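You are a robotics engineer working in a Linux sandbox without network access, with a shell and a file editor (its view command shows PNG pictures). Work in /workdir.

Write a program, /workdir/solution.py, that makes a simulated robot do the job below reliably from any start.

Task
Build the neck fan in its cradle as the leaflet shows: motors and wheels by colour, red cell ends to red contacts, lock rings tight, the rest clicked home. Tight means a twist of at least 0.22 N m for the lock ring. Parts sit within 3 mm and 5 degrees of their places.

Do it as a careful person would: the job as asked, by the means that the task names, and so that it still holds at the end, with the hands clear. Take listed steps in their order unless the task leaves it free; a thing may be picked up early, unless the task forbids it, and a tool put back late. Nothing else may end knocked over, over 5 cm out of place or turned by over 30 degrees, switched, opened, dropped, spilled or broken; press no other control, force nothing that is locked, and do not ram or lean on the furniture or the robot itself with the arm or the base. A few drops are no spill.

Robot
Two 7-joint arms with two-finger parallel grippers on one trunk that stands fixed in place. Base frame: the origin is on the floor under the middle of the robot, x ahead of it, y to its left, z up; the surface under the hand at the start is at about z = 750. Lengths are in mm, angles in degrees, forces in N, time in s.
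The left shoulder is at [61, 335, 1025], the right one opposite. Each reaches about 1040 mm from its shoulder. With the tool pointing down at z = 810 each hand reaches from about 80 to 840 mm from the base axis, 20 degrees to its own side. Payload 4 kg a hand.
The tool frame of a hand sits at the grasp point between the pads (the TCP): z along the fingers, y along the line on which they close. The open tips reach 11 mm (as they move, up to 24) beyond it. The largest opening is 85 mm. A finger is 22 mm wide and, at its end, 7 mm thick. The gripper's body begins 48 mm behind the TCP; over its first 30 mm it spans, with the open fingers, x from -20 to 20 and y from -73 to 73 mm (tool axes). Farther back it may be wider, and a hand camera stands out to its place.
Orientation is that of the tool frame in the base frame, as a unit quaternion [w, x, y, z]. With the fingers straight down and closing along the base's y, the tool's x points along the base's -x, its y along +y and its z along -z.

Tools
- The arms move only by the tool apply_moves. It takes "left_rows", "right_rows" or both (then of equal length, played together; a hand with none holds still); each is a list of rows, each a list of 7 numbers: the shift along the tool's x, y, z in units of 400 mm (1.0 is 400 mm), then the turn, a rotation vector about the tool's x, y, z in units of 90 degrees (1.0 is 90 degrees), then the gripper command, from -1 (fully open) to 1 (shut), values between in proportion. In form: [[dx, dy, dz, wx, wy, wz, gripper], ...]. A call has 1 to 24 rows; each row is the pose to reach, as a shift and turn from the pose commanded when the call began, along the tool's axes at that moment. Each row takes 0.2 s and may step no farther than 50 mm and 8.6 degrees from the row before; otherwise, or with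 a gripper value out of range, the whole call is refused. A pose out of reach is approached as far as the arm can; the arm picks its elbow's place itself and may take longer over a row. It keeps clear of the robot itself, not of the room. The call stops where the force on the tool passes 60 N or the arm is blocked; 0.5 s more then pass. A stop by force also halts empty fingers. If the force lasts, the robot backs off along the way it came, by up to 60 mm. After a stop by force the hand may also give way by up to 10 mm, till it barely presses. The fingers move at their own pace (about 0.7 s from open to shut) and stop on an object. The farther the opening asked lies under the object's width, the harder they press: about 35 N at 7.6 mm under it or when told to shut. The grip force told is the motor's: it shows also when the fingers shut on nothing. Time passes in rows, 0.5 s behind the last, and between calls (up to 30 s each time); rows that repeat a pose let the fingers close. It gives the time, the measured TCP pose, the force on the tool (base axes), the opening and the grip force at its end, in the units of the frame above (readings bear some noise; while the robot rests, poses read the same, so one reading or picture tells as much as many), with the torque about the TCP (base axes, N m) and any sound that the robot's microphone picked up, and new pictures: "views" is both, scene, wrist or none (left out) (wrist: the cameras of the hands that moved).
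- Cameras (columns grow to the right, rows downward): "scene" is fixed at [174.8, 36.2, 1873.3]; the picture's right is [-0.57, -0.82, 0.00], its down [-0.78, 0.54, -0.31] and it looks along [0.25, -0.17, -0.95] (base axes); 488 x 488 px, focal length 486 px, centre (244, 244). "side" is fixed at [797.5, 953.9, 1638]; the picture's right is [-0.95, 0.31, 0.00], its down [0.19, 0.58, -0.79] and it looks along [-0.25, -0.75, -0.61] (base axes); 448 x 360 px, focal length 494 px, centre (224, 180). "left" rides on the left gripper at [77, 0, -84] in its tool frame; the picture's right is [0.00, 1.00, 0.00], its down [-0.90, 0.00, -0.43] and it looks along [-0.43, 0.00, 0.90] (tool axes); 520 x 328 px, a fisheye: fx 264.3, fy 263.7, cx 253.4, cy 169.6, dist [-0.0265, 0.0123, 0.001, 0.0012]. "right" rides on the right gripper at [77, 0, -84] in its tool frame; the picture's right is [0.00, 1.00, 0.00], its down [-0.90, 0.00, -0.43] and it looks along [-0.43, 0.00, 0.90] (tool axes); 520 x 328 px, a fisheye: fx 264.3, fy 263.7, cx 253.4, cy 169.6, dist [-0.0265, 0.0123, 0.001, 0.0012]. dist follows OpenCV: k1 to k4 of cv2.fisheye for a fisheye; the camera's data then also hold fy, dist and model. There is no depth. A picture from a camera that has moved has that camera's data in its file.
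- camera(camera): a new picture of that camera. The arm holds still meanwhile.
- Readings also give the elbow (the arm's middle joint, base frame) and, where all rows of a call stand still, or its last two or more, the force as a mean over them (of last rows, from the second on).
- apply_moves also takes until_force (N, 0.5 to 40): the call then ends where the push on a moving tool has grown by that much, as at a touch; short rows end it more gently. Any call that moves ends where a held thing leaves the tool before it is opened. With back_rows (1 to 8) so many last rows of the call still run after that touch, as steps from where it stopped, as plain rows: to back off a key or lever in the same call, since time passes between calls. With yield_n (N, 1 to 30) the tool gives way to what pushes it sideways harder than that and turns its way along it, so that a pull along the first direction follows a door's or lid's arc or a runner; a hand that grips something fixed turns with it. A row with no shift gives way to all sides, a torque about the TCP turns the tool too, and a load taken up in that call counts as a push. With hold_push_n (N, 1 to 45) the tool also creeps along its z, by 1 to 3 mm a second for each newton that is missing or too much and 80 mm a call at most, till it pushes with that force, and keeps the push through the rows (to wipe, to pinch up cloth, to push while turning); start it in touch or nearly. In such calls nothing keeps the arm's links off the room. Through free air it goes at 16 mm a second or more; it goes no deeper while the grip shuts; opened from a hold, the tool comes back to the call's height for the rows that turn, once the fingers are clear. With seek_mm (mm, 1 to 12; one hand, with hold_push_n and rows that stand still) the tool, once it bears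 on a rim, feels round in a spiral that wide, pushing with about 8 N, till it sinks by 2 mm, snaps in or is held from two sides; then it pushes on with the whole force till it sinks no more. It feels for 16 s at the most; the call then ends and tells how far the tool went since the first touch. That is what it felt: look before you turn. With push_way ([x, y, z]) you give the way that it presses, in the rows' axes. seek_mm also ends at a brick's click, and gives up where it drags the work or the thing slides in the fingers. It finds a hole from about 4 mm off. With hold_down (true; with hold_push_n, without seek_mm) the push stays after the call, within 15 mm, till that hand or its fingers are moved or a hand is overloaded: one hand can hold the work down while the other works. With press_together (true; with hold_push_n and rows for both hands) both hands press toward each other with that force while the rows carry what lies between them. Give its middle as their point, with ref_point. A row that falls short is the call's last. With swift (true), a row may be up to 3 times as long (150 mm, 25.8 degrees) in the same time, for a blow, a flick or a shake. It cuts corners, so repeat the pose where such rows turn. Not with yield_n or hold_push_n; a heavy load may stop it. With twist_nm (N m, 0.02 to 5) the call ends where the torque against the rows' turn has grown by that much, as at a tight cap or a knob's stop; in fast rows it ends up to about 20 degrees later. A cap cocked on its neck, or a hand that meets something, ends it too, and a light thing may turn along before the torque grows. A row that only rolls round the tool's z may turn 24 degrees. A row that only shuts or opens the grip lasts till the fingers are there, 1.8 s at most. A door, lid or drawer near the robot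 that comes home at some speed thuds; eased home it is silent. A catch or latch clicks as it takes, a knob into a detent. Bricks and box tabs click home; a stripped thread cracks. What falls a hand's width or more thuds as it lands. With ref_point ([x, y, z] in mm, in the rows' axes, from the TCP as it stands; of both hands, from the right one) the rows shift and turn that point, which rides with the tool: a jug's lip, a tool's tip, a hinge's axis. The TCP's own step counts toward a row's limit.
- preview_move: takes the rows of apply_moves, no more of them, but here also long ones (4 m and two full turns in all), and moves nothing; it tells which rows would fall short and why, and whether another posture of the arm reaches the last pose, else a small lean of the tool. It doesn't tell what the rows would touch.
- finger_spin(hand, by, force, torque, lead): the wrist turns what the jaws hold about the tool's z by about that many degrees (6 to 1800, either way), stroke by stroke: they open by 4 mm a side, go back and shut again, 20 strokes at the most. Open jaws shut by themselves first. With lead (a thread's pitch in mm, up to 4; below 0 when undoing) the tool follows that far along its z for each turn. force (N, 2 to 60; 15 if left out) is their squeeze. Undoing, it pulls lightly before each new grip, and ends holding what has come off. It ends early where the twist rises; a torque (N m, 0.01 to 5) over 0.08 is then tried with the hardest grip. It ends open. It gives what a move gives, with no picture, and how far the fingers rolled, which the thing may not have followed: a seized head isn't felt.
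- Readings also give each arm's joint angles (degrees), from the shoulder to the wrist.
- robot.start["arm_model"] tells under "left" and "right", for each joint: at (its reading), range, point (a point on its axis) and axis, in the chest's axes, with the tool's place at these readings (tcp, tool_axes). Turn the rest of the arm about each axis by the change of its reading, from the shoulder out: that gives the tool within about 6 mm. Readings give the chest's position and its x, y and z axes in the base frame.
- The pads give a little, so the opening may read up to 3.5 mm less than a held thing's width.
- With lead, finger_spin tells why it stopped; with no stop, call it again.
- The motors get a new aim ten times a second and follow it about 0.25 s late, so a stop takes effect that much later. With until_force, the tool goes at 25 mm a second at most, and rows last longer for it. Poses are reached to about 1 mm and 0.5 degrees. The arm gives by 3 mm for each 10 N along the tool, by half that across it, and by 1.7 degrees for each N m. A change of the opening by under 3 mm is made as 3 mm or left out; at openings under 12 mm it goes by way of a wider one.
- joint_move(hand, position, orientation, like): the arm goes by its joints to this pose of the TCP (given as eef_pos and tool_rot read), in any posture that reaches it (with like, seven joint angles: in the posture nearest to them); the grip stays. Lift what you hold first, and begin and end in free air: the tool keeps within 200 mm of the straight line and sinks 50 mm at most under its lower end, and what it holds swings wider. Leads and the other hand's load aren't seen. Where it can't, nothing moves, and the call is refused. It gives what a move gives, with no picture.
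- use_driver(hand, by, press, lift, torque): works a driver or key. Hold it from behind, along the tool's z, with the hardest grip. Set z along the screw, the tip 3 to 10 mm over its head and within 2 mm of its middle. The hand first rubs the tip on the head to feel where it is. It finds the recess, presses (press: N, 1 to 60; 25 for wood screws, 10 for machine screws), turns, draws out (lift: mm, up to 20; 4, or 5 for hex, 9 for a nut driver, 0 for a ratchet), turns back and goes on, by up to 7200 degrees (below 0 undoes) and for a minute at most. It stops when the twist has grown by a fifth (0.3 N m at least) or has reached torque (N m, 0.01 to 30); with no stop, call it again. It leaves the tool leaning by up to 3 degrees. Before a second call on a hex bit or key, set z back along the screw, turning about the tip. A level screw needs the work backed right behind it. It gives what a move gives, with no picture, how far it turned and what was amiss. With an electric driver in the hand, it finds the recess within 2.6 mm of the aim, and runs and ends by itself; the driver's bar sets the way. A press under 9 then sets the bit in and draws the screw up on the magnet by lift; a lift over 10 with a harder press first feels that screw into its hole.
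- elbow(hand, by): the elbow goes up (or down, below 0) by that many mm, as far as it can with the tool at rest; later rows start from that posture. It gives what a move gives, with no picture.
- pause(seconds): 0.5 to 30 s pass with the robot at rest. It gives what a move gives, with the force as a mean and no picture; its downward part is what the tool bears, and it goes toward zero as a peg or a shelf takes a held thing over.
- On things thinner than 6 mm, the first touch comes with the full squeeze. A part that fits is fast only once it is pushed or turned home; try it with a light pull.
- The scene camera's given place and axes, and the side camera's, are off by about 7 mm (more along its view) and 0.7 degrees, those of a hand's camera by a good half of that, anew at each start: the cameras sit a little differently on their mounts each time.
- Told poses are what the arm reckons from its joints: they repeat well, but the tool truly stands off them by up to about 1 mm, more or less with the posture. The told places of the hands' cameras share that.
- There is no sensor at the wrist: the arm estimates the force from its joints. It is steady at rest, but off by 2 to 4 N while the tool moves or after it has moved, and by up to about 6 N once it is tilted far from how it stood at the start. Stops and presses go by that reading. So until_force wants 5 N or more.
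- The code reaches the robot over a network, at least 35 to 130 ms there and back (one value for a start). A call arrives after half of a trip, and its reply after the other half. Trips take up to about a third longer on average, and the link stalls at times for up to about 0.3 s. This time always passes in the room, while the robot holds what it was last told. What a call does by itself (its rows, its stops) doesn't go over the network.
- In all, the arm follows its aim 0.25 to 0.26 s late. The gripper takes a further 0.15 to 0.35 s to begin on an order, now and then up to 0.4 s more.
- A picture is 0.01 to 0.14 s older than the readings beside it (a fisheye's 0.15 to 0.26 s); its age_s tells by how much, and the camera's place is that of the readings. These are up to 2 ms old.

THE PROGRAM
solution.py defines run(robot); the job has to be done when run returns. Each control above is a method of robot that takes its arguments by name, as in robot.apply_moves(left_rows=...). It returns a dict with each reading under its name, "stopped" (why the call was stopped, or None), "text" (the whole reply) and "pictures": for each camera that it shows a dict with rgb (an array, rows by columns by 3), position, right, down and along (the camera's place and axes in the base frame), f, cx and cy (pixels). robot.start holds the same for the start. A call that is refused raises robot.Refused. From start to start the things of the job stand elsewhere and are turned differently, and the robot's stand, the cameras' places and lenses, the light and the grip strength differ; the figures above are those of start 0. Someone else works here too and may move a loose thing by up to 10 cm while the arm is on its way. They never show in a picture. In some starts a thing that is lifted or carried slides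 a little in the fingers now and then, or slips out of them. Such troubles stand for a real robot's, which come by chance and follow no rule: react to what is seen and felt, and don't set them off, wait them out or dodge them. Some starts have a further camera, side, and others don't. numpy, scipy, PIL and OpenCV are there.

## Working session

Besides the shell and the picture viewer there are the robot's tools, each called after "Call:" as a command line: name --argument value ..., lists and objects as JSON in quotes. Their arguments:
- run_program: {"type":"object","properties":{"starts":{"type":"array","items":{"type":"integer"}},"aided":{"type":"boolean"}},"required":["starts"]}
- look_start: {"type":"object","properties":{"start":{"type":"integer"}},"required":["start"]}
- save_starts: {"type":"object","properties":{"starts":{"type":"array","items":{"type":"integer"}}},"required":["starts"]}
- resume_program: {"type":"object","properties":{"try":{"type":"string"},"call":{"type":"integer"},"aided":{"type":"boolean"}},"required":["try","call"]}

Start 0 reads:
time_s: 0.0
left_eef_pos: [445.9, 111.4, 1039.7]
left_tool_rot: [0.0, 0.001, 1.0, 0.0]
left_contact_force: [0.0, 0.0, 0.0]
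left_ft_torque: [0.0, 0.0, 0.0]
left_opening: 85.2
left_grip_force: 0.0
left_joint angles: [6.5, 22.6, -33.8, 83.5, 12.6, 77.7, 139.1]
left_elbow: [218.0, 318.1, 1415.1]
right_eef_pos: [460.1, -289.2, 1074.5]
right_tool_rot: [0.0, 0.001, 1.0, 0.0]
right_contact_force: [0.0, 0.0, 0.0]
right_ft_torque: [0.0, 0.0, 0.0]
right_opening: 85.2
right_grip_force: 0.1
right_joint angles: [-42.5, 32.4, -81.5, 85.2, 32.0, 89.5, 142.1]
right_elbow: [215.0, -486.9, 1383.0]
chest position: [0.2, 0.1, 1025.1]
chest axes: [[1.0, -0.0002, 0.0], [0.0002, 1.0, 0.0], [0.0, 0.0, 1.0]]
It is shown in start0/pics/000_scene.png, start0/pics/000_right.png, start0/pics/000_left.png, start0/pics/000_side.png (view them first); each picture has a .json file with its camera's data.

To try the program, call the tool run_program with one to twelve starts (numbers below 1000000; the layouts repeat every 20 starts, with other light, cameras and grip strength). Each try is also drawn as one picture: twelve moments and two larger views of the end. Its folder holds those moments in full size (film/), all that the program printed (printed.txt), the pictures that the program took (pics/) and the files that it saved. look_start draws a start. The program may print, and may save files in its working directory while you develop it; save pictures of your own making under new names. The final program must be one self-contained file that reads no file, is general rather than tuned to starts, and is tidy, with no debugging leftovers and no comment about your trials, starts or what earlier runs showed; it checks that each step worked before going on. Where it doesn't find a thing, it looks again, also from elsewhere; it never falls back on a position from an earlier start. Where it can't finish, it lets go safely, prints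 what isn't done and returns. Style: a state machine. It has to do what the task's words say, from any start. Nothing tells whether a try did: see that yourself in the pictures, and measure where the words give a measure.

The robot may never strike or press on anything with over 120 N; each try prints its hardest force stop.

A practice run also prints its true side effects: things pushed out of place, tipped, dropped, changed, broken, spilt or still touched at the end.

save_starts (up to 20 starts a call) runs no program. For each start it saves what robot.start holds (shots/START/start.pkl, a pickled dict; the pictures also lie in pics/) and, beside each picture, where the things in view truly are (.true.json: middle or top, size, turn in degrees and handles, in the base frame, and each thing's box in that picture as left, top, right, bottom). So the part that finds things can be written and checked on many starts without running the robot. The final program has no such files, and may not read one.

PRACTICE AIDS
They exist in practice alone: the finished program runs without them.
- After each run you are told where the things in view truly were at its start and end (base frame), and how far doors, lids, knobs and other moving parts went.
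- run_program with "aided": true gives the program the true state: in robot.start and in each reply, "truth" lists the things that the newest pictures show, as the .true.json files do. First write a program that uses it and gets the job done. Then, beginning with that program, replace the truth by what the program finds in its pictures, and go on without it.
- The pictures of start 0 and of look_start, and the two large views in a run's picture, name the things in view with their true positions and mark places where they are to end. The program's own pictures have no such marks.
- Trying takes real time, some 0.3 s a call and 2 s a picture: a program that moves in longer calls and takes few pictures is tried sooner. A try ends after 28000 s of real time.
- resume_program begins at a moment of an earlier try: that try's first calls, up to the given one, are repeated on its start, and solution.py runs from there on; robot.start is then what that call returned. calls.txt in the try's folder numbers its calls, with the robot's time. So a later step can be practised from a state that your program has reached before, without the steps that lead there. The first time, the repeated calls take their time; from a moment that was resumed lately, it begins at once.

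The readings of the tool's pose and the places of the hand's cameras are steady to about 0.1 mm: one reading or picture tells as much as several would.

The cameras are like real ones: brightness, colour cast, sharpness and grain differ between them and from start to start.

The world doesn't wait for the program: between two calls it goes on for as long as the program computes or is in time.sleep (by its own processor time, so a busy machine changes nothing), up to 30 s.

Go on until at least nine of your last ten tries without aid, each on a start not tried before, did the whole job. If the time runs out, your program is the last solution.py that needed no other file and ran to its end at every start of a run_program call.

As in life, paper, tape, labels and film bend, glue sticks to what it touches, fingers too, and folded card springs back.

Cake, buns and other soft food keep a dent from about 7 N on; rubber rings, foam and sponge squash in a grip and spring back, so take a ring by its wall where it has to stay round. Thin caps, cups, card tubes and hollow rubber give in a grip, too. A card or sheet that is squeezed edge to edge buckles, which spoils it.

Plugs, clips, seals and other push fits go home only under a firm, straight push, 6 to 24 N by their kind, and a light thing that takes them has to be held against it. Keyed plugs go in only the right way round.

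```bash
cd /workdir; ls -laR . | head -60; for f in start0/pics/*.json; do echo $f; cat $f; echo; done
```

```text
.:
total 16
drwxr-xr-x  4 agent agent 4096 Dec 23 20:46 .
drwxr-xr-x 22 root  root  4096 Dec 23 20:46 ..
drwxr-xr-x  2 agent agent 4096 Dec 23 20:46 pics
drwxr-xr-x  3 agent agent 4096 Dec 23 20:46 start0

./pics:
total 8
drwxr-xr-x 2 agent agent 4096 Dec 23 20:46 .
drwxr-xr-x 4 agent agent 4096 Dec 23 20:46 ..

./start0:
total 12
drwxr-xr-x 3 agent agent 4096 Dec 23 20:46 .
drwxr-xr-x 4 agent agent 4096 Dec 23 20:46 ..
drwxr-xr-x 2 agent agent 4096 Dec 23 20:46 pics

./start0/pics:
total 1140
drwxr-xr-x 2 agent agent   4096 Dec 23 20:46 .
drwxr-xr-x 3 agent agent   4096 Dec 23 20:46 ..
-rw-r--r-- 1 agent agent    270 Jan  1  1970 000_left.json
-rw-r--r-- 1 agent agent 250113 Jan  1  1970 000_left.png
-rw-r--r-- 1 agent agent    270 Jan  1  1970 000_right.json
-rw-r--r-- 1 agent agent 261211 Jan  1  1970 000_right.png
-rw-r--r-- 1 agent agent    196 Jan  1  1970 000_scene.json
-rw-r--r-- 1 agent agent 366954 Jan  1  1970 000_scene.png
-rw-r--r-- 1 agent agent    194 Jan  1  1970 000_side.json
-rw-r--r-- 1 agent agent 255410 Jan  1  1970 000_side.png
start0/pics/000_left.json
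{"position": [370.2, 112.3, 1125.4], "right": [-0.0001, 1.0, -0.0014], "down": [0.9019, 0.0007, 0.4318], "along": [0.4318, -0.0013, -0.9019], "f": 264.3, "cx": 253.4, "cy": 169.6, "fy": 263.7, "dist": [-0.0265, 0.0123, 0.001, 0.0012], "model": "fisheye", "age_s": 0.212}
start0/pics/000_right.json
{"position": [382.9, -288.4, 1159.8], "right": [-0.0005, 1.0, -0.0006], "down": [0.9018, 0.0007, 0.4321], "along": [0.4321, -0.0004, -0.9018], "f": 264.3, "cx": 253.4, "cy": 169.6, "fy": 263.7, "dist": [-0.0265, 0.0123, 0.001, 0.0012], "model": "fisheye", "age_s": 0.23}
start0/pics/000_scene.json
{"position": [174.8, 36.2, 1873.3], "right": [-0.5662, -0.8242, 0.0], "down": [-0.7842, 0.5387, -0.3081], "along": [0.2539, -0.1744, -0.9514], "f": 486.3, "cx": 244.0, "cy": 244.0, "age_s": 0.034}
start0/pics/000_side.json
{"position": [797.5, 953.9, 1638.0], "right": [-0.9501, 0.3119, 0.0], "down": [0.1905, 0.5803, -0.7918], "along": [-0.247, -0.7523, -0.6107], "f": 494.5, "cx": 224.0, "cy": 180.0, "age_s": 0.03}
```

View /workdir/start0/pics/000_scene.png

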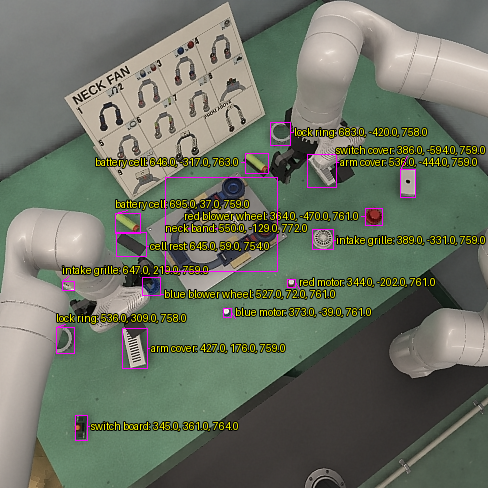

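View /workdir/start0/pics/000_right.png

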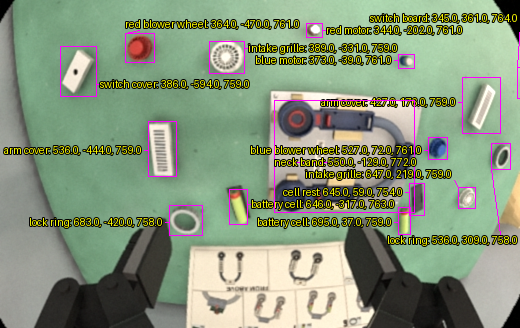

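View /workdir/start0/pics/000_left.png

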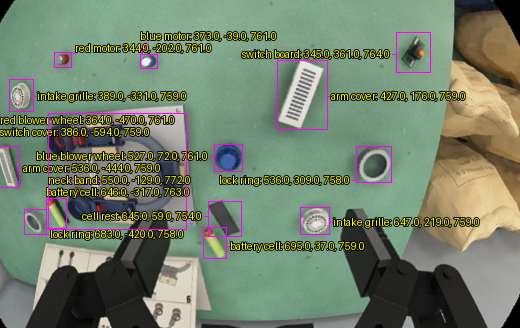

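View /workdir/start0/pics/000_side.png

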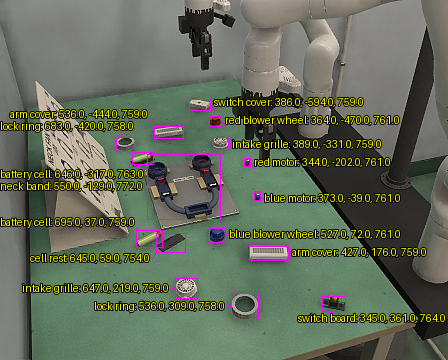

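Call:
save_starts --starts '[0,1,2,3,4,5,6,7,8,9,10,11,12,13,14,15,16,17,18,19]'

```text
shots/0: start.pkl, pics/000_scene.true.json, pics/000_right.true.json, pics/000_left.true.json, pics/000_side.true.json
shots/1: start.pkl, pics/000_scene.true.json, pics/000_right.true.json, pics/000_left.true.json, pics/000_side.true.json
shots/2: start.pkl, pics/000_scene.true.json, pics/000_right.true.json, pics/000_left.true.json, pics/000_side.true.json
shots/3: start.pkl, pics/000_scene.true.json, pics/000_right.true.json, pics/000_left.true.json, pics/000_side.true.json
shots/4: start.pkl, pics/000_scene.true.json, pics/000_right.true.json, pics/000_left.true.json, pics/000_side.true.json
shots/5: start.pkl, pics/000_scene.true.json, pics/000_right.true.json, pics/000_left.true.json, pics/000_side.true.json
shots/6: start.pkl, pics/000_scene.true.json, pics/000_right.true.json, pics/000_left.true.json, pics/000_side.true.json
shots/7: start.pkl, pics/000_scene.true.json, pics/000_right.true.json, pics/000_left.true.json, pics/000_side.true.json
shots/8: start.pkl, pics/000_scene.true.json, pics/000_right.true.json, pics/000_left.true.json, pics/000_side.true.json
shots/9: start.pkl, pics/000_scene.true.json, pics/000_right.true.json, pics/000_left.true.json, pics/000_side.true.json
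shots/10: start.pkl, pics/000_scene.true.json, pics/000_right.true.json, pics/000_left.true.json, pics/000_side.true.json
shots/11: start.pkl, pics/000_scene.true.json, pics/000_right.true.json, pics/000_left.true.json, pics/000_side.true.json
shots/12: start.pkl, pics/000_scene.true.json, pics/000_right.true.json, pics/000_left.true.json, pics/000_side.true.json
shots/13: start.pkl, pics/000_scene.true.json, pics/000_right.true.json, pics/000_left.true.json, pics/000_side.true.json
shots/14: start.pkl, pics/000_scene.true.json, pics/000_right.true.json, pics/000_left.true.json, pics/000_side.true.json
shots/15: start.pkl, pics/000_scene.true.json, pics/000_right.true.json, pics/000_left.true.json, pics/000_side.true.json
shots/16: start.pkl, pics/000_scene.true.json, pics/000_right.true.json, pics/000_left.true.json, pics/000_side.true.json
shots/17: start.pkl, pics/000_scene.true.json, pics/000_right.true.json, pics/000_left.true.json, pics/000_side.true.json
shots/18: start.pkl, pics/000_scene.true.json, pics/000_right.true.json, pics/000_left.true.json, pics/000_side.true.json
shots/19: start.pkl, pics/000_scene.true.json, pics/000_right.true.json, pics/000_left.true.json, pics/000_side.true.json
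```

```bash
cd /workdir; nproc; free -g; python3 -c "import cv2, numpy, scipy, PIL, sys; print(cv2.__version__, numpy.__version__, scipy.__version__, PIL.__version__, sys.version)"; pip list 2>/dev/null | head -50; which gcc g++ cc
```

```text
2
               total        used        free      shared  buff/cache   available
Mem:               3           0           3           0           0           3
Swap:              0           0           0
4.12.0 2.3.5 1.16.1 12.3.0 3.13.15 (main, Aug  5 2026, 12:25:43) [GCC 15.3.0]which: no gcc in (/usr/local/sbin:/usr/local/bin:/usr/sbin:/usr/bin:/sbin:/bin)
which: no g++ in (/usr/local/sbin:/usr/local/bin:/usr/sbin:/usr/bin:/sbin:/bin)
which: no cc in (/usr/local/sbin:/usr/local/bin:/usr/sbin:/usr/bin:/sbin:/bin)
```

```bash
cd /workdir; ls -la shots/0 shots/0/pics; cat shots/0/pics/000_scene.true.json; echo; python3 -c "
import pickle
s=pickle.load(open('shots/0/start.pkl','rb'))
for k,v in s.items():
    if k=='pictures':
        for c,p in v.items():
            print(c,{a:(b if a!='rgb' else b.shape) for a,b in p.items()})
    else: print(k,':',v)
"
```

```text
shots/0:
total 2188
drwxr-xr-x  3 agent agent    4096 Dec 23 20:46 .
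drwxr-xr-x 22 agent agent    4096 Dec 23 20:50 ..
drwxr-xr-x  2 agent agent    4096 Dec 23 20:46 pics
-rw-r--r--  1 agent agent 2226871 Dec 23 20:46 start.pkl

shots/0/pics:
total 1088
drwxr-xr-x 2 agent agent   4096 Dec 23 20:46 .
drwxr-xr-x 3 agent agent   4096 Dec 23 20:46 ..
-rw-r--r-- 1 agent agent    270 Jan  1  1970 000_left.json
-rw-r--r-- 1 agent agent 230343 Jan  1  1970 000_left.png
-rw-r--r-- 1 agent agent   2733 Jan  1  1970 000_left.true.json
-rw-r--r-- 1 agent agent    270 Jan  1  1970 000_right.json
-rw-r--r-- 1 agent agent 239946 Jan  1  1970 000_right.png
-rw-r--r-- 1 agent agent   2741 Jan  1  1970 000_right.true.json
-rw-r--r-- 1 agent agent    196 Jan  1  1970 000_scene.json
-rw-r--r-- 1 agent agent 354129 Jan  1  1970 000_scene.png
-rw-r--r-- 1 agent agent   2750 Jan  1  1970 000_scene.true.json
-rw-r--r-- 1 agent agent    194 Jan  1  1970 000_side.json
-rw-r--r-- 1 agent agent 238893 Jan  1  1970 000_side.png
-rw-r--r-- 1 agent agent   2755 Jan  1  1970 000_side.true.json
{"time_s": 0.0, "things": [{"name": "intake grille", "centre": [389.0, -331.0, 759.0], "size": [50.0, 50.0, 18.0], "yaw": 127.0, "tilt": 0, "foot_top_z": [750.0, 768.0], "box": [312, 229, 333, 249]}, {"name": "intake grille", "centre": [647.0, 219.0, 759.0], "size": [50.0, 50.0, 18.0], "yaw": -109.0, "tilt": 0, "foot_top_z": [750.0, 768.0], "box": [62, 281, 74, 290]}, {"name": "red motor", "centre": [344.0, -202.0, 761.0], "size": [18.0, 18.0, 21.0], "yaw": 113.0, "tilt": 0, "foot_top_z": [750.0, 771.0], "box": [287, 279, 295, 287]}, {"name": "blue motor", "centre": [373.0, -39.0, 761.0], "size": [18.0, 18.0, 21.0], "yaw": 66.0, "tilt": 0, "foot_top_z": [750.0, 771.0], "box": [223, 308, 231, 317]}, {"name": "red blower wheel", "centre": [364.0, -470.0, 761.0], "size": [41.0, 39.0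, 22.0], "yaw": -49.0, "tilt": 0, "foot_top_z": [750.0, 772.0], "box": [365, 208, 382, 225]}, {"name": "blue blower wheel", "centre": [527.0, 72.0, 761.0], "size": [41.0, 39.0, 22.0], "yaw": 113.0, "tilt": 0, "foot_top_z": [750.0, 772.0], "box": [142, 277, 160, 295]}, {"name": "lock ring", "centre": [683.0, -420.0, 758.0], "size": [58.0, 58.0, 16.0], "yaw": -35.0, "tilt": 0, "foot_top_z": [750.0, 766.0], "box": [270, 122, 290, 145]}, {"name": "lock ring", "centre": [536.0, 309.0, 758.0], "size": [58.0, 58.0, 16.0], "yaw": 178.0, "tilt": 0, "foot_top_z": [750.0, 766.0], "box": [56, 327, 74, 353]}, {"name": "battery cell", "centre": [646.0, -317.0, 763.0], "size": [18.0, 65.0, 18.0], "yaw": -77.0, "tilt": 0, "foot_top_z": [754.0, 772.0], "box": [245, 153, 268, 173]}, {"name": "battery cell", "centre": [695.0, 37.0, 759.0], "size": [18.0, 65.0, 18.0], "yaw": 110.0, "tilt": 120, "foot_top_z": [747.0, 771.0], "box": [115, 213, 140, 233]}, {"name": "arm cover", "centre": [536.0, -444.0, 759.0], "size": [34.0, 92.0, 18.0], "yaw": 88.0, "tilt": 0, "foot_top_z": [750.0, 769.0], "box": [307, 154, 336, 187]}, {"name": "arm cover", "centre": [427.0, 176.0, 759.0], "size": [34.0, 92.0, 18.0], "yaw": -108.0, "tilt": 0, "foot_top_z": [750.0, 769.0], "box": [122, 328, 147, 368]}, {"name": "switch board", "centre": [345.0, 361.0, 764.0], "size": [50.0, 22.0, 28.0], "yaw": 148.0, "tilt": 0, "foot_top_z": [750.0, 778.0], "box": [75, 415, 87, 440]}, {"name": "switch cover", "centre": [386.0, -594.0, 759.0], "size": [68.0, 34.0, 18.0], "yaw": 139.0, "tilt": 0, "foot_top_z": [750.0, 769.0], "box": [400, 169, 415, 197]}, {"name": "neck band", "centre": [550.0, -129.0, 772.0], "size": [194.0, 250.0, 28.0], "yaw": 0.0, "tilt": 0, "foot_top_z": [758.0, 786.0], "box": [165, 177, 277, 271]}, {"name":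 "cell rest", "centre": [645.0, 59.0, 754.0], "size": [72.0, 28.0, 8.0], "yaw": 23.0, "tilt": 0, "foot_top_z": [750.0, 758.0], "box": [116, 232, 146, 256]}]}
stopped : None
text : time_s: 0.0
left_eef_pos: [445.9, 111.4, 1039.7]
left_tool_rot: [0.0, 0.001, 1.0, 0.0]
left_contact_force: [0.0, 0.0, 0.0]
left_ft_torque: [0.0, 0.0, 0.0]
left_opening: 85.2
left_grip_force: 0.0
left_joint angles: [6.5, 22.6, -33.8, 83.5, 12.6, 77.7, 139.1]
left_elbow: [218.0, 318.1, 1415.1]
right_eef_pos: [460.1, -289.2, 1074.5]
right_tool_rot: [0.0, 0.001, 1.0, 0.0]
right_contact_force: [0.0, 0.0, 0.0]
right_ft_torque: [0.0, 0.0, 0.0]
right_opening: 85.2
right_grip_force: 0.1
right_joint angles: [-42.5, 32.4, -81.5, 85.2, 32.0, 89.5, 142.1]
right_elbow: [215.0, -486.9, 1383.0]
chest position: [0.2, 0.1, 1025.1]
chest axes: [[1.0, -0.0002, 0.0], [0.0002, 1.0, 0.0], [0.0, 0.0, 1.0]]
time_s : 0.0
left_eef_pos : [445.9, 111.4, 1039.7]
left_tool_rot : [0.0, 0.001, 1.0, 0.0]
left_contact_force : [0.0, 0.0, 0.0]
left_ft_torque : [0.0, 0.0, 0.0]
left_opening : 85.2
left_grip_force : 0.0
left_joint angles : [6.5, 22.6, -33.8, 83.5, 12.6, 77.7, 139.1]
left_elbow : [218.0, 318.1, 1415.1]
right_eef_pos : [460.1, -289.2, 1074.5]
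right_tool_rot : [0.0, 0.001, 1.0, 0.0]
right_contact_force : [0.0, 0.0, 0.0]
right_ft_torque : [0.0, 0.0, 0.0]
right_opening : 85.2
right_grip_force : 0.1
right_joint angles : [-42.5, 32.4, -81.5, 85.2, 32.0, 89.5, 142.1]
right_elbow : [215.0, -486.9, 1383.0]
chest position : [0.2, 0.1, 1025.1]
chest axes : [[1.0, -0.0002, 0.0], [0.0002, 1.0, 0.0], [0.0, 0.0, 1.0]]
scene {'position': array([ 174.8,   36.2, 1873.3]), 'right': array([-0.5662, -0.8242,  0.    ]), 'down': array([-0.7842,  0.5387, -0.3081]), 'along': array([ 0.2539, -0.1744, -0.9514]), 'f': 486.3, 'cx': 244.0, 'cy': 244.0, 'age_s': 0.034, 'rgb': (488, 488, 3)}
right {'position': array([ 382.9, -288.4, 1159.8]), 'right': array([-5.e-04,  1.e+00, -6.e-04]), 'down': array([9.018e-01, 7.000e-04, 4.321e-01]), 'along': array([ 4.321e-01, -4.000e-04, -9.018e-01]), 'f': 264.3, 'cx': 253.4, 'cy': 169.6, 'fy': 263.7, 'dist': array([-0.0265,  0.0123,  0.001 ,  0.0012]), 'model': 'fisheye', 'age_s': 0.23, 'rgb': (328, 520, 3)}
left {'position': array([ 370.2,  112.3, 1125.4]), 'right': array([-1.0e-04,  1.0e+00, -1.4e-03]), 'down': array([9.019e-01, 7.000e-04, 4.318e-01]), 'along': array([ 0.4318, -0.0013, -0.9019]), 'f': 264.3, 'cx': 253.4, 'cy': 169.6, 'fy': 263.7, 'dist': array([-0.0265,  0.0123,  0.001 ,  0.0012]), 'model': 'fisheye', 'age_s': 0.212, 'rgb': (328, 520, 3)}
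side {'position': array([ 797.5,  953.9, 1638. ]), 'right': array([-0.9501,  0.3119,  0.    ]), 'down': array([ 0.1905,  0.5803, -0.7918]), 'along': array([-0.247 , -0.7523, -0.6107]), 'f': 494.5, 'cx': 224.0, 'cy': 180.0, 'age_s': 0.03, 'rgb': (360, 448, 3)}
arm_model : {'left': {'at': [6.55, 22.6, -33.81, 83.49, 12.64, 77.68, 139.07], 'range': [[-175.0, 175.0], [-126.0, 126.0], [-175.0, 175.0], [2.0, 145.0], [-175.0, 175.0], [-117.0, 117.0], [-175.0, 175.0]], 'point': [[60.0, 330.0, -128.4], [60.6, 335.3, 0.0], [141.7, 332.5, 194.2], [218.1, 318.3, 389.8], [368.0, 179.8, 346.9], [446.0, 111.8, 324.4], [445.9, 111.5, 156.9]], 'axis': [[0.0, 0.0, -1.0], [0.114, 0.9935, 0.0], [0.3818, -0.0438, 0.9232], [0.6051, 0.7669, -0.2138], [0.7374, -0.6411, -0.2125], [0.6561, 0.7547, -0.0001], [0.0006, -0.0006, -1.0]], 'slides': [False, False, False, False, False, False, False], 'tcp': [446.0, 111.5, 14.9], 'tool_axes': [[-1.0, 0.0013, -0.0006], [0.0013, 1.0, -0.0006], [0.0006, -0.0006, -1.0]]}, 'right': {'at': [-42.45, 32.42, -81.5, 85.24, 32.05, 89.46, 142.12], 'range': [[-175.0, 175.0], [-126.0, 126.0], [-175.0, 175.0], [2.0, 145.0], [-175.0, 175.0], [-117.0, 117.0], [-175.0, 175.0]], 'point': [[60.0, -330.0, -128.4], [56.4, -334.0, 0.0], [135.3, -414.8, 177.6], [215.2, -486.7, 358.5], [376.6, -354.5, 360.1], [460.1, -289.4, 359.1], [460.1, -289.3, 191.7]], 'axis': [[0.0, 0.0, 1.0], [0.675, 0.7378, 0.0], [-0.3956, 0.3619, -0.8441], [-0.5162, 0.6726, 0.5303], [-0.7898, -0.6133, 0.009], [-0.6133, 0.7898, -0.0004], [-0.0006, 0.0, 1.0]], 'slides': [False, False, False, False, False, False, False], 'tcp': [460.2, -289.3, 49.6], 'tool_axes': [[-1.0, 0.0009, -0.0006], [0.0009, 1.0, 0.0], [0.0006, 0.0, -1.0]]}}
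```

```bash
cd /workdir; mkdir -p v; python3 -c "
import cv2, numpy as np
im=cv2.imread('shots/0/pics/000_scene.png')
cv2.imwrite('v/a.png',cv2.resize(im[0:300,50:330],None,fx=4,fy=4,interpolation=cv2.INTER_CUBIC))
ims=[cv2.imread(f'shots/{i}/pics/000_scene.png') for i in range(20)]
print([i.shape for i in ims])
ims=[cv2.resize(i,(488,488)) for i in ims]
cv2.imwrite('v/b.png',np.vstack([np.hstack(ims[r*4:r*4+4]) for r in range(3)]))
cv2.imwrite('v/c.png',np.vstack([np.hstack(ims[r*4:r*4+4]) for r in range(3,5)]))
"
```

```text
[(488, 488, 3), (488, 488, 3), (488, 488, 3), (488, 488, 3), (488, 488, 3), (488, 488, 3), (488, 488, 3), (488, 488, 3), (488, 488, 3), (488, 488, 3), (488, 488, 3), (488, 488, 3), (488, 488, 3), (488, 488, 3), (488, 488, 3), (488, 488, 3), (488, 488, 3), (488, 488, 3), (488, 488, 3), (488, 488, 3)]
```

View /workdir/v/a.png

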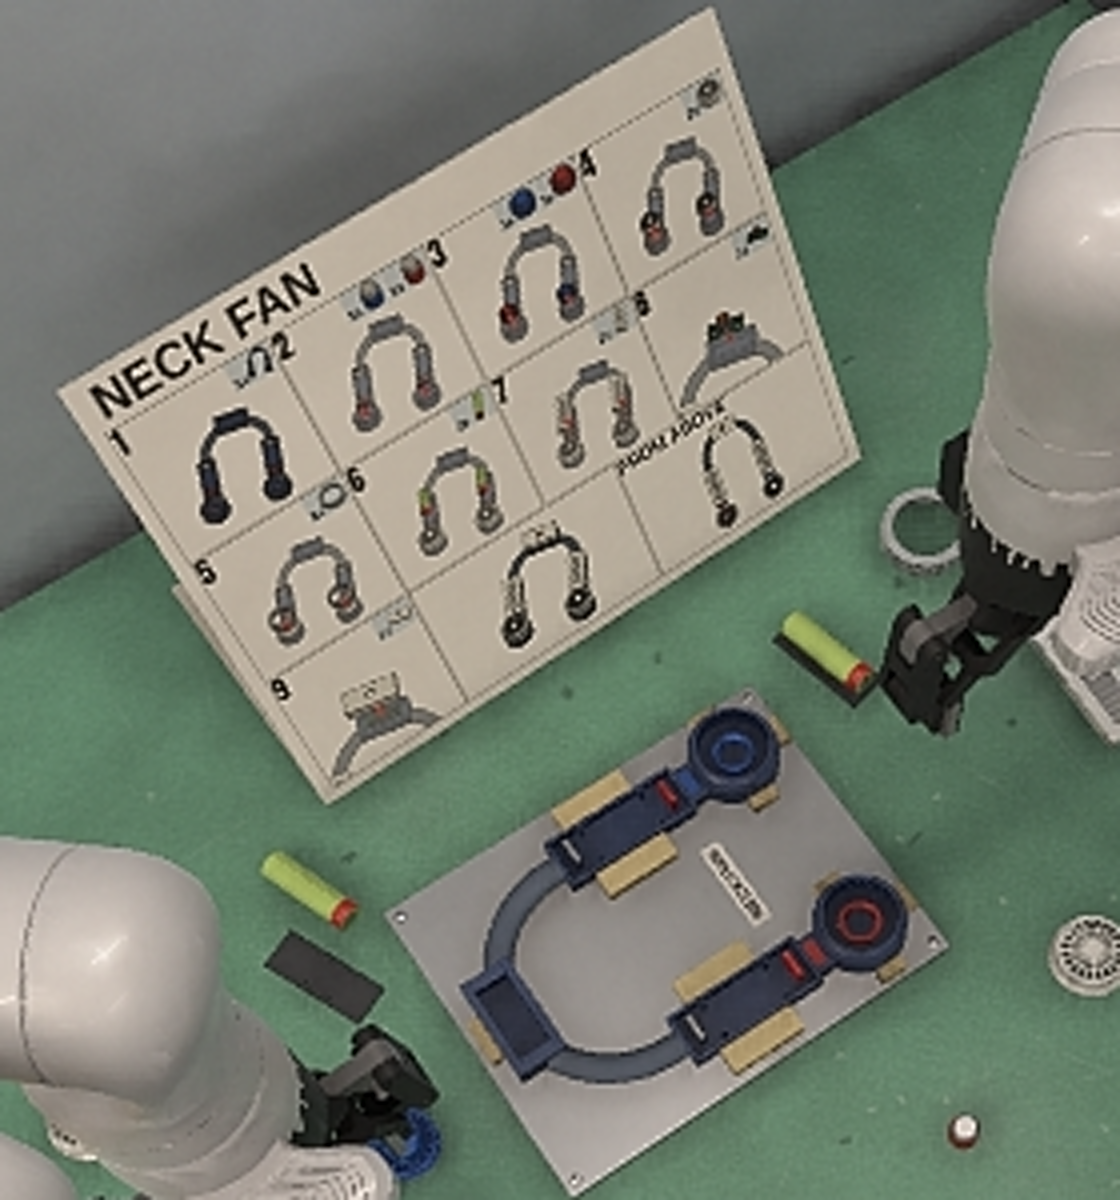

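View /workdir/v/b.png

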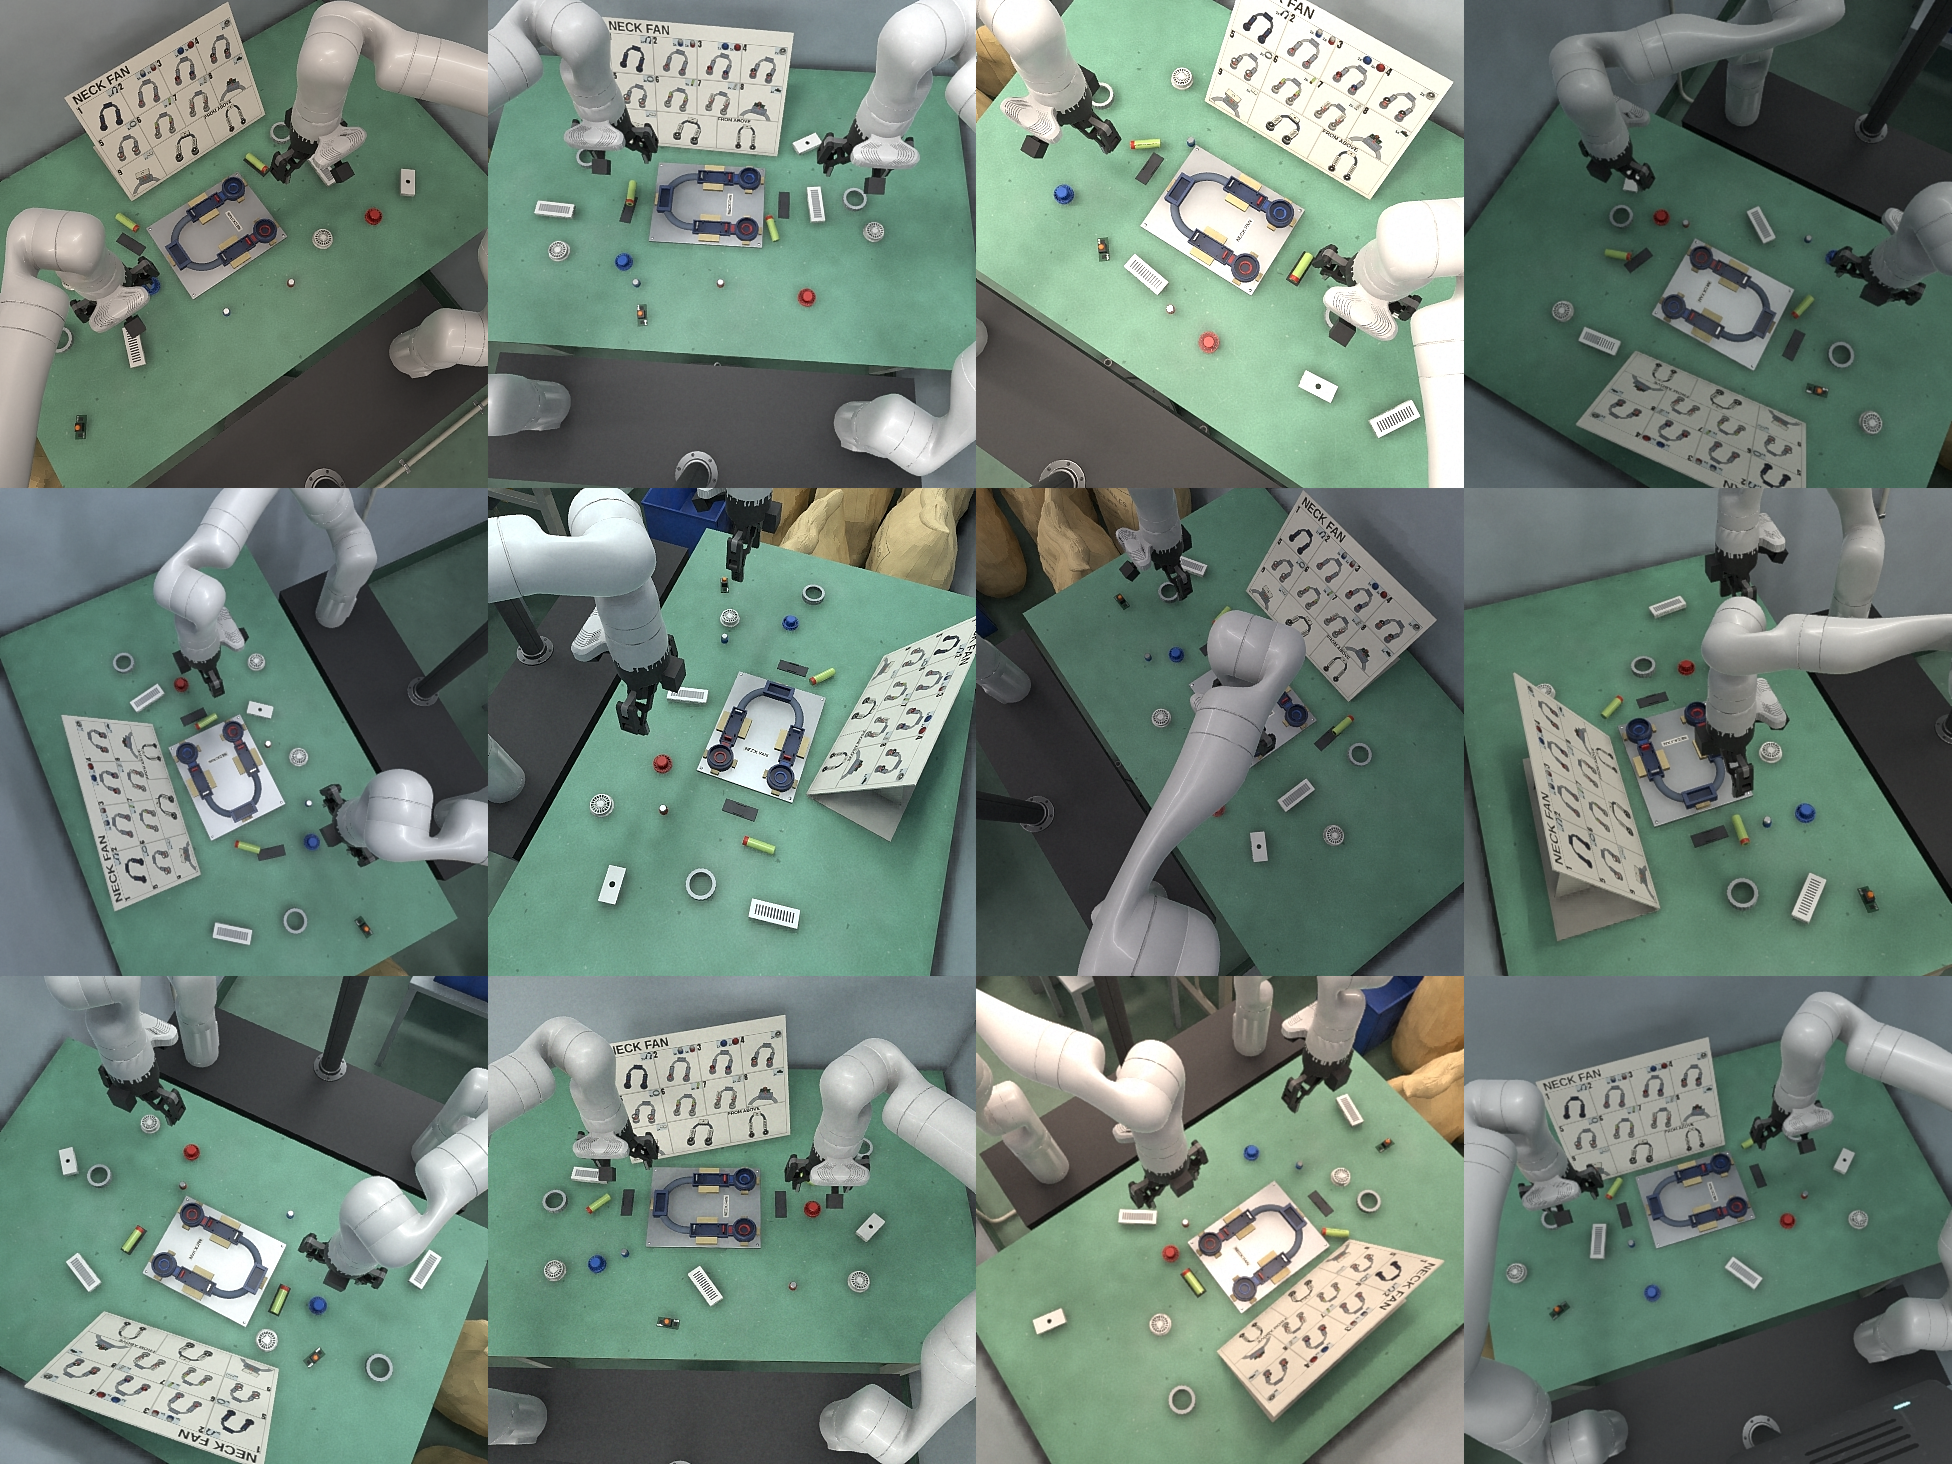

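```bash
cd /workdir; cat > tab.py <<'E'
import json,glob,pickle,numpy as np
from collections import defaultdict
allt=defaultdict(list)
for i in range(20):
    th={}
    for f in glob.glob(f'shots/{i}/pics/*.true.json'):
        for t in json.load(open(f))['things']:
            th[(t['name'],tuple(t['centre']))]=t
    s=pickle.load(open(f'shots/{i}/start.pkl','rb'))
    print(i,len(th),list(s['pictures']),s['left_eef_pos'],s['right_eef_pos'],s['chest position'], s['left_tool_rot'])
    for k,t in sorted(th.items()):
        allt[t['name']].append((i,t['centre'],t['yaw'],t['tilt'],t['foot_top_z'],t['size']))
for n,l in allt.items():
    print('==',n,set(tuple(x[5]) for x in l))
    print('  '+' | '.join(f"{x[0]}:{int(x[1][0])},{int(x[1][1])},{int(x[1][2])} y{int(x[2])}"+(f" t{x[3]}" if x[3] else '') for x in l))
E
python3 tab.py
```

```text
0 16 ['scene', 'right', 'left', 'side'] [445.9, 111.4, 1039.7] [460.1, -289.2, 1074.5] [0.2, 0.1, 1025.1] [0.0, 0.001, 1.0, 0.0]
1 16 ['scene', 'right', 'left', 'side'] [515.5, 171.9, 1028.7] [480.8, -254.0, 1081.6] [-0.1, -0.2, 1024.8] [0.0, 0.0, 1.0, 0.0]
2 16 ['scene', 'right', 'left', 'side'] [483.6, 247.7, 1036.0] [484.4, -246.8, 1074.5] [-0.3, -0.1, 1024.8] [0.0, 0.0, 1.0, 0.0]
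3 16 ['scene', 'right', 'left', 'side'] [450.3, 91.5, 1070.9] [464.8, -405.6, 1031.1] [0.1, -0.0, 1024.7] [0.0, 0.0, 1.0, 0.0]
4 16 ['scene', 'right', 'left', 'side'] [413.0, 201.0, 1098.9] [503.2, -205.8, 1038.5] [0.2, -0.0, 1024.9] [-0.001, 0.0, 1.0, 0.0]
5 16 ['scene', 'right', 'left', 'side'] [438.0, 139.6, 1077.4] [410.5, -207.6, 1085.2] [-0.1, -0.1, 1024.7] [0.0, 0.0, 1.0, 0.0]
6 16 ['scene', 'right', 'left', 'side'] [507.5, 194.8, 1006.2] [426.1, -172.7, 1091.2] [-0.1, 0.1, 1024.8] [0.0, 0.0, 1.0, 0.0]
7 16 ['scene', 'right', 'left', 'side'] [536.1, 88.9, 1008.9] [409.8, -208.1, 1081.2] [0.2, -0.0, 1024.7] [0.0, 0.0, 1.0, 0.0]
8 16 ['scene', 'right', 'left', 'side'] [501.4, 210.8, 1018.9] [410.5, -207.8, 1100.8] [-0.2, 0.1, 1024.7] [0.0, -0.001, 1.0, 0.0]
9 16 ['scene', 'right', 'left', 'side'] [530.7, 118.0, 995.3] [472.8, -268.1, 1017.5] [-0.1, 0.1, 1024.7] [0.0, 0.0, 1.0, 0.0]
10 16 ['scene', 'right', 'left', 'side'] [428.2, 167.9, 1071.9] [429.3, -164.5, 1076.3] [-0.0, 0.1, 1024.9] [0.0, 0.0, 1.0, 0.0]
11 16 ['scene', 'right', 'left', 'side'] [489.5, 235.9, 1057.1] [498.2, -216.8, 1042.6] [0.2, -0.1, 1024.8] [0.0, 0.0, 1.0, 0.0]
12 16 ['scene', 'right', 'left', 'side'] [414.9, 198.2, 1086.7] [507.2, -194.6, 1048.6] [-0.1, -0.1, 1024.8] [0.001, 0.0, 1.0, -0.001]
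13 16 ['scene', 'right', 'left', 'side'] [433.7, 152.2, 1058.1] [426.4, -170.7, 1061.0] [0.1, -0.1, 1025.0] [0.0, 0.0, 1.0, 0.0]
14 16 ['scene', 'right', 'left', 'side'] [522.8, 147.9, 1027.1] [461.0, -288.3, 1031.4] [0.1, -0.0, 1024.9] [0.0, 0.0, 1.0, 0.0]
15 16 ['scene', 'right', 'left', 'side'] [435.4, 148.2, 1068.4] [491.7, -231.7, 998.9] [0.0, -0.0, 1024.9] [0.0, 0.001, 1.0, 0.0]
16 16 ['scene', 'right', 'left', 'side'] [490.2, 234.3, 1051.3] [500.3, -212.7, 1000.3] [0.1, -0.1, 1024.8] [0.0, 0.0, 1.0, 0.0]
17 16 ['scene', 'right', 'left', 'side'] [511.8, 183.2, 1032.7] [485.5, -243.8, 1025.7] [-0.0, 0.1, 1024.9] [-0.001, 0.0, 1.0, 0.0]
18 16 ['scene', 'right', 'left', 'side'] [478.8, 256.6, 1058.4] [520.2, -159.6, 1009.4] [-0.1, -0.0, 1024.6] [0.0, 0.001, 1.0, 0.0]
19 16 ['scene', 'right', 'left', 'side'] [427.4, 169.6, 1104.7] [498.8, -215.1, 1016.6] [-0.1, -0.1, 1024.9] [0.0, 0.0, 1.0, 0.0]
== arm cover {(34.0, 92.0, 18.0)}
  0:427,176,759 y-108 | 0:536,-444,759 y88 | 1:508,397,759 y-3 | 1:561,-242,759 y-83 | 2:363,88,759 y173 | 2:387,-471,759 y58 | 3:336,-136,759 y-36 | 3:770,-339,759 y7 | 4:653,-317,759 y-79 | 4:704,330,759 y-127 | 5:354,1,759 y-77 | 5:688,-387,759 y97 | 6:494,-335,759 y-89 | 6:646,348,759 y33 | 7:430,-595,759 y98 | 7:434,255,759 y133 | 8:351,422,759 y-100 | 8:718,-286,759 y-22 | 9:346,-37,759 y-53 | 9:630,264,759 y-6 | 10:318,-226,759 y-39 | 10:406,397,759 y-103 | 11:310,-84,759 y124 | 11:505,245,759 y73 | 12:386,-141,759 y-71 | 12:485,455,759 y122 | 13:546,420,759 y-111 | 13:661,-233,759 y170 | 14:365,151,759 y14 | 14:618,-393,759 y-177 | 15:325,-110,759 y-66 | 15:616,249,759 y178 | 16:372,387,759 y-119 | 16:412,-257,759 y-34 | 17:291,-382,759 y23 | 17:648,108,759 y4 | 18:366,113,759 y151 | 18:397,445,759 y-69 | 19:565,-217,759 y-92 | 19:637,444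,759 y-15
== battery cell {(18.0, 65.0, 18.0)}
  0:646,-317,763 y-77 | 0:695,37,759 y110 t120 | 1:492,-138,759 y108 | 1:564,216,763 y-89 t7 | 2:545,-171,763 y-91 | 2:600,252,759 y-143 t60 | 3:471,44,759 y74 | 3:571,-410,761 y-163 t5 | 4:535,-186,759 y96 | 4:581,163,761 y49 t8 | 5:620,-274,759 y-89 | 5:633,161,759 y139 t120 | 6:627,168,759 y-75 | 6:703,-264,762 y96 t5 | 7:499,78,759 y177 | 7:655,-321,759 y-52 | 8:567,150,763 y-88 | 8:597,-225,763 y-95 | 9:552,235,759 y-139 | 9:631,-275,759 y154 | 10:531,-211,763 y-90 | 10:640,139,759 y137 t110 | 11:640,172,759 y45 t162 | 11:665,-234,759 y16 | 12:561,-238,763 y-114 | 12:618,197,762 y-83 t5 | 13:594,-217,763 y-169 | 13:655,172,759 y22 | 14:613,-256,763 y-104 | 14:650,97,759 y-98 | 15:512,128,759 y-108 t90 | 15:656,-231,759 y-137 | 16:595,-156,763 y-78 | 16:595,286,763 y-66 | 17:550,98,759 y-96 t150 | 17:565,-320,759 y-127 | 18:522,-88,759 y118 t114 | 18:659,266,759 y-128 | 19:541,-164,763 y-96 | 19:710,167,759 y71
== blue blower wheel {(41.0, 39.0, 22.0)}
  0:527,72,761 y113 | 1:387,211,761 y-84 | 2:413,336,761 y147 | 3:324,61,761 y-58 | 4:426,225,761 y-45 | 5:515,294,761 y-10 | 6:463,149,761 y111 | 7:359,85,761 y175 | 8:539,235,761 y-96 | 9:397,219,761 y71 | 10:345,111,761 y147 | 11:333,149,761 y23 | 12:380,175,761 y119 | 13:418,167,761 y43 | 14:454,166,761 y-100 | 15:452,272,761 y-69 | 16:515,308,761 y15 | 17:371,107,761 y-36 | 18:505,389,761 y18 | 19:391,236,761 y-63
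== blue motor {(18.0, 18.0, 21.0)}
  0:373,-39,761 y66 | 1:336,174,761 y-169 | 2:657,172,761 y79 | 3:311,-16,761 y-74 | 4:387,135,761 y42 | 5:376,186,761 y-110 | 6:397,185,761 y-144 | 7:441,79,761 y112 | 8:371,84,761 y132 | 9:425,156,761 y-24 | 10:448,187,761 y-134 | 11:474,166,761 y62 | 12:478,165,761 y-129 | 13:366,21,761 y-124 | 14:559,189,761 y-122 | 15:399,116,761 y67 | 16:375,184,761 y179 | 17:530,197,761 y154 | 18:532,335,761 y-153 | 19:362,117,761 y-22
== cell rest {(72.0, 28.0, 8.0)}
  0:645,59,754 y23 | 1:524,220,754 y-8 | 2:545,-171,754 y-1 | 2:560,215,754 y0 | 3:557,-362,754 y-23 | 3:560,65,754 y0 | 4:560,-215,754 y0 | 5:560,-215,754 y0 | 5:560,165,754 y0 | 6:560,115,754 y0 | 7:560,65,754 y0 | 8:567,150,754 y2 | 9:560,165,754 y0 | 10:531,-211,754 y0 | 10:560,165,754 y0 | 11:560,-215,754 y0 | 11:560,165,754 y0 | 12:561,-238,754 y-24 | 13:560,-215,754 y0 | 13:560,165,754 y0 | 14:560,115,754 y0 | 14:613,-256,754 y-14 | 15:560,-215,754 y0 | 16:595,-156,754 y12 | 16:595,286,754 y24 | 17:560,-265,754 y0 | 17:569,148,754 y-7 | 18:560,-115,754 y0 | 18:560,265,754 y0 | 19:570,-165,754 y-4
== intake grille {(50.0, 50.0, 18.0)}
  0:389,-331,759 y127 | 0:647,219,759 y-109 | 1:404,369,759 y142 | 1:500,-385,759 y12 | 2:585,-379,759 y-20 | 2:774,272,759 y125 | 3:633,289,759 y3 | 3:752,-456,759 y-176 | 4:332,-283,759 y144 | 4:352,13,759 y127 | 5:287,-307,759 y-53 | 5:366,253,759 y-63 | 6:332,24,759 y64 | 6:511,-465,759 y84 | 7:365,-78,759 y89 | 7:792,-417,759 y-23 | 8:315,-342,759 y-98 | 8:662,164,759 y88 | 9:364,-389,759 y-14 | 9:380,315,759 y-98 | 10:537,251,759 y106 | 10:565,-330,759 y-40 | 11:355,-422,759 y-168 | 11:489,463,759 y46 | 12:337,34,759 y12 | 12:666,-244,759 y-118 | 13:300,146,759 y-89 | 13:381,-318,759 y141 | 14:326,404,759 y71 | 14:362,-92,759 y86 | 15:280,263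,759 y113 | 15:555,-529,759 y-100 | 16:373,477,759 y-125 | 16:579,-267,759 y66 | 17:507,369,759 y-156 | 17:678,-309,759 y164 | 18:598,-464,759 y-175 | 18:618,543,759 y85 | 19:383,-267,759 y101 | 19:467,404,759 y-57
== lock ring {(58.0, 58.0, 16.0)}
  0:536,309,758 y178 | 0:683,-420,758 y-35 | 1:583,-339,758 y-82 | 1:660,342,758 y30 | 2:500,-286,758 y-15 | 2:642,400,758 y-79 | 3:482,-456,758 y134 | 3:529,169,758 y175 | 4:553,373,758 y162 | 4:672,-445,758 y-151 | 5:540,-384,758 y0 | 5:544,403,758 y45 | 6:551,314,758 y158 | 6:689,-348,758 y-121 | 7:546,204,758 y-85 | 7:551,-417,758 y90 | 8:496,-382,758 y70 | 8:602,411,758 y45 | 9:557,343,758 y12 | 9:720,-426,758 y-2 | 10:629,261,758 y36 | 10:727,-383,758 y-168 | 11:605,347,758 y129 | 11:653,-362,758 y101 | 12:595,-335,758 y14 | 12:598,344,758 y-112 | 13:590,-357,758 y-74 | 13:601,275,758 y102 | 14:499,-531,758 y-119 | 14:572,313,758 y-114 | 15:539,322,758 y144 | 15:726,-329,758 y-88 | 16:639,513,758 y126 | 16:675,-237,758 y-138 | 17:540,276,758 y-160 | 17:627,-457,758 y0 | 18:457,-245,758 y-72 | 18:631,367,758 y-105 | 19:481,-354,758 y-109 | 19:623,299,758 y-161
== neck band {(194.0, 250.0, 28.0)}
  0:550,-129,772 y0 | 1:550,21,772 y0 | 4:550,-29,772 y0 | 6:550,-79,772 y0 | 8:550,-29,772 y0 | 9:550,-29,772 y0 | 12:550,-29,772 y0 | 15:550,-29,772 y0 | 19:550,21,772 y0
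== red blower wheel {(41.0, 39.0, 22.0)}
  0:364,-470,761 y-49 | 1:327,-223,761 y40 | 2:318,-92,761 y39 | 3:435,-367,761 y-19 | 4:552,-316,761 y-157 | 5:367,-176,761 y-96 | 6:317,-248,761 y-109 | 7:454,-381,761 y-84 | 8:335,-209,761 y-148 | 9:546,-292,761 y-63 | 10:441,-214,761 y-127 | 11:409,-243,761 y36 | 12:412,-217,761 y-31 | 13:368,-119,761 y-88 | 14:281,-265,761 y56 | 15:493,-285,761 y-39 | 16:491,-113,761 y75 | 17:485,-321,761 y-14 | 18:360,-32,761 y86 | 19:376,-155,761 y168
== red motor {(18.0, 18.0, 21.0)}
  0:344,-202,761 y113 | 1:348,-21,761 y77 | 2:331,8,761 y-52 | 3:420,-304,761 y-119 | 4:411,-54,761 y-29 | 5:412,-271,761 y55 | 6:414,-213,761 y-175 | 7:410,-226,761 y-79 | 8:424,-185,761 y-97 | 9:350,-238,761 y-89 | 10:400,-140,761 y92 | 11:464,-313,761 y150 | 12:308,-65,761 y1 | 13:401,-222,761 y-66 | 14:402,-201,761 y-109 | 15:455,-182,761 y-144 | 16:409,-94,761 y166 | 17:320,-197,761 y-101 | 18:461,-133,761 y-33 | 19:302,-97,761 y-18
== switch board {(50.0, 22.0, 28.0)}
  0:345,361,764 y148 | 1:263,152,764 y-171 | 2:361,196,764 y40 | 3:627,156,764 y-77 | 4:407,463,764 y99 | 5:312,358,764 y-68 | 6:429,370,764 y-88 | 7:328,293,764 y-94 | 8:647,276,764 y155 | 9:262,43,764 y-98 | 10:537,408,764 y-94 | 11:362,379,764 y-66 | 12:419,321,764 y23 | 13:390,429,764 y-131 | 14:640,218,764 y21 | 15:410,483,764 y-161 | 16:320,215,764 y-23 | 17:459,170,764 y37 | 18:661,450,764 y122 | 19:240,91,764 y-37
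== switch cover {(68.0, 34.0, 18.0)}
  0:386,-594,759 y139 | 1:733,-221,759 y120 | 2:360,-317,759 y95 | 3:380,-482,759 y-162 | 4:388,-149,759 y-40 | 5:382,-443,759 y-82 | 6:346,-381,759 y60 | 7:379,-367,759 y69 | 8:499,-470,759 y-137 | 9:497,-427,759 y136 | 10:408,-529,759 y77 | 11:525,-455,759 y-46 | 12:364,-403,759 y-77 | 13:439,-431,759 y133 | 14:473,-291,759 y172 | 15:332,-271,759 y71 | 16:564,-358,759 y-156 | 17:439,-491,759 y-11 | 18:369,-346,759 y-27 | 19:658,-329,759 y113
== neck fan leaflet {(420.0, 193.0, 265.0)}
  7:787,-37,883 y-92
```

Call:
look_start --start 1

```text
time_s: 0.0
left_eef_pos: [515.5, 171.9, 1028.7]
left_tool_rot: [0.0, 0.0, 1.0, 0.0]
left_contact_force: [0.0, 0.0, 0.0]
left_ft_torque: [0.0, 0.0, 0.0]
left_opening: 85.1
left_grip_force: 0.1
left_joint angles: [-4.3, 29.6, -39.1, 77.1, 18.5, 79.7, 145.6]
left_elbow: [264.0, 352.1, 1392.0]
right_eef_pos: [480.8, -254.0, 1081.6]
right_tool_rot: [0.0, 0.001, 1.0, 0.001]
right_contact_force: [0.0, 0.0, 0.0]
right_ft_torque: [0.0, 0.0, 0.0]
right_opening: 85.1
right_grip_force: 0.0
right_joint angles: [-30.7, 29.1, -68.1, 79.7, 26.8, 88.7, 144.8]
right_elbow: [227.1, -439.9, 1395.0]
chest position: [-0.1, -0.2, 1024.8]
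chest axes: [[1.0, -0.0002, 0.0], [0.0002, 1.0, 0.0], [0.0, 0.0, 1.0]]
pictures: runs/002_start1/pics/000_scene.png, runs/002_start1/pics/000_right.png, runs/002_start1/pics/000_left.png, runs/002_start1/pics/000_side.png
```

View /workdir/runs/002_start1/pics/000_side.png

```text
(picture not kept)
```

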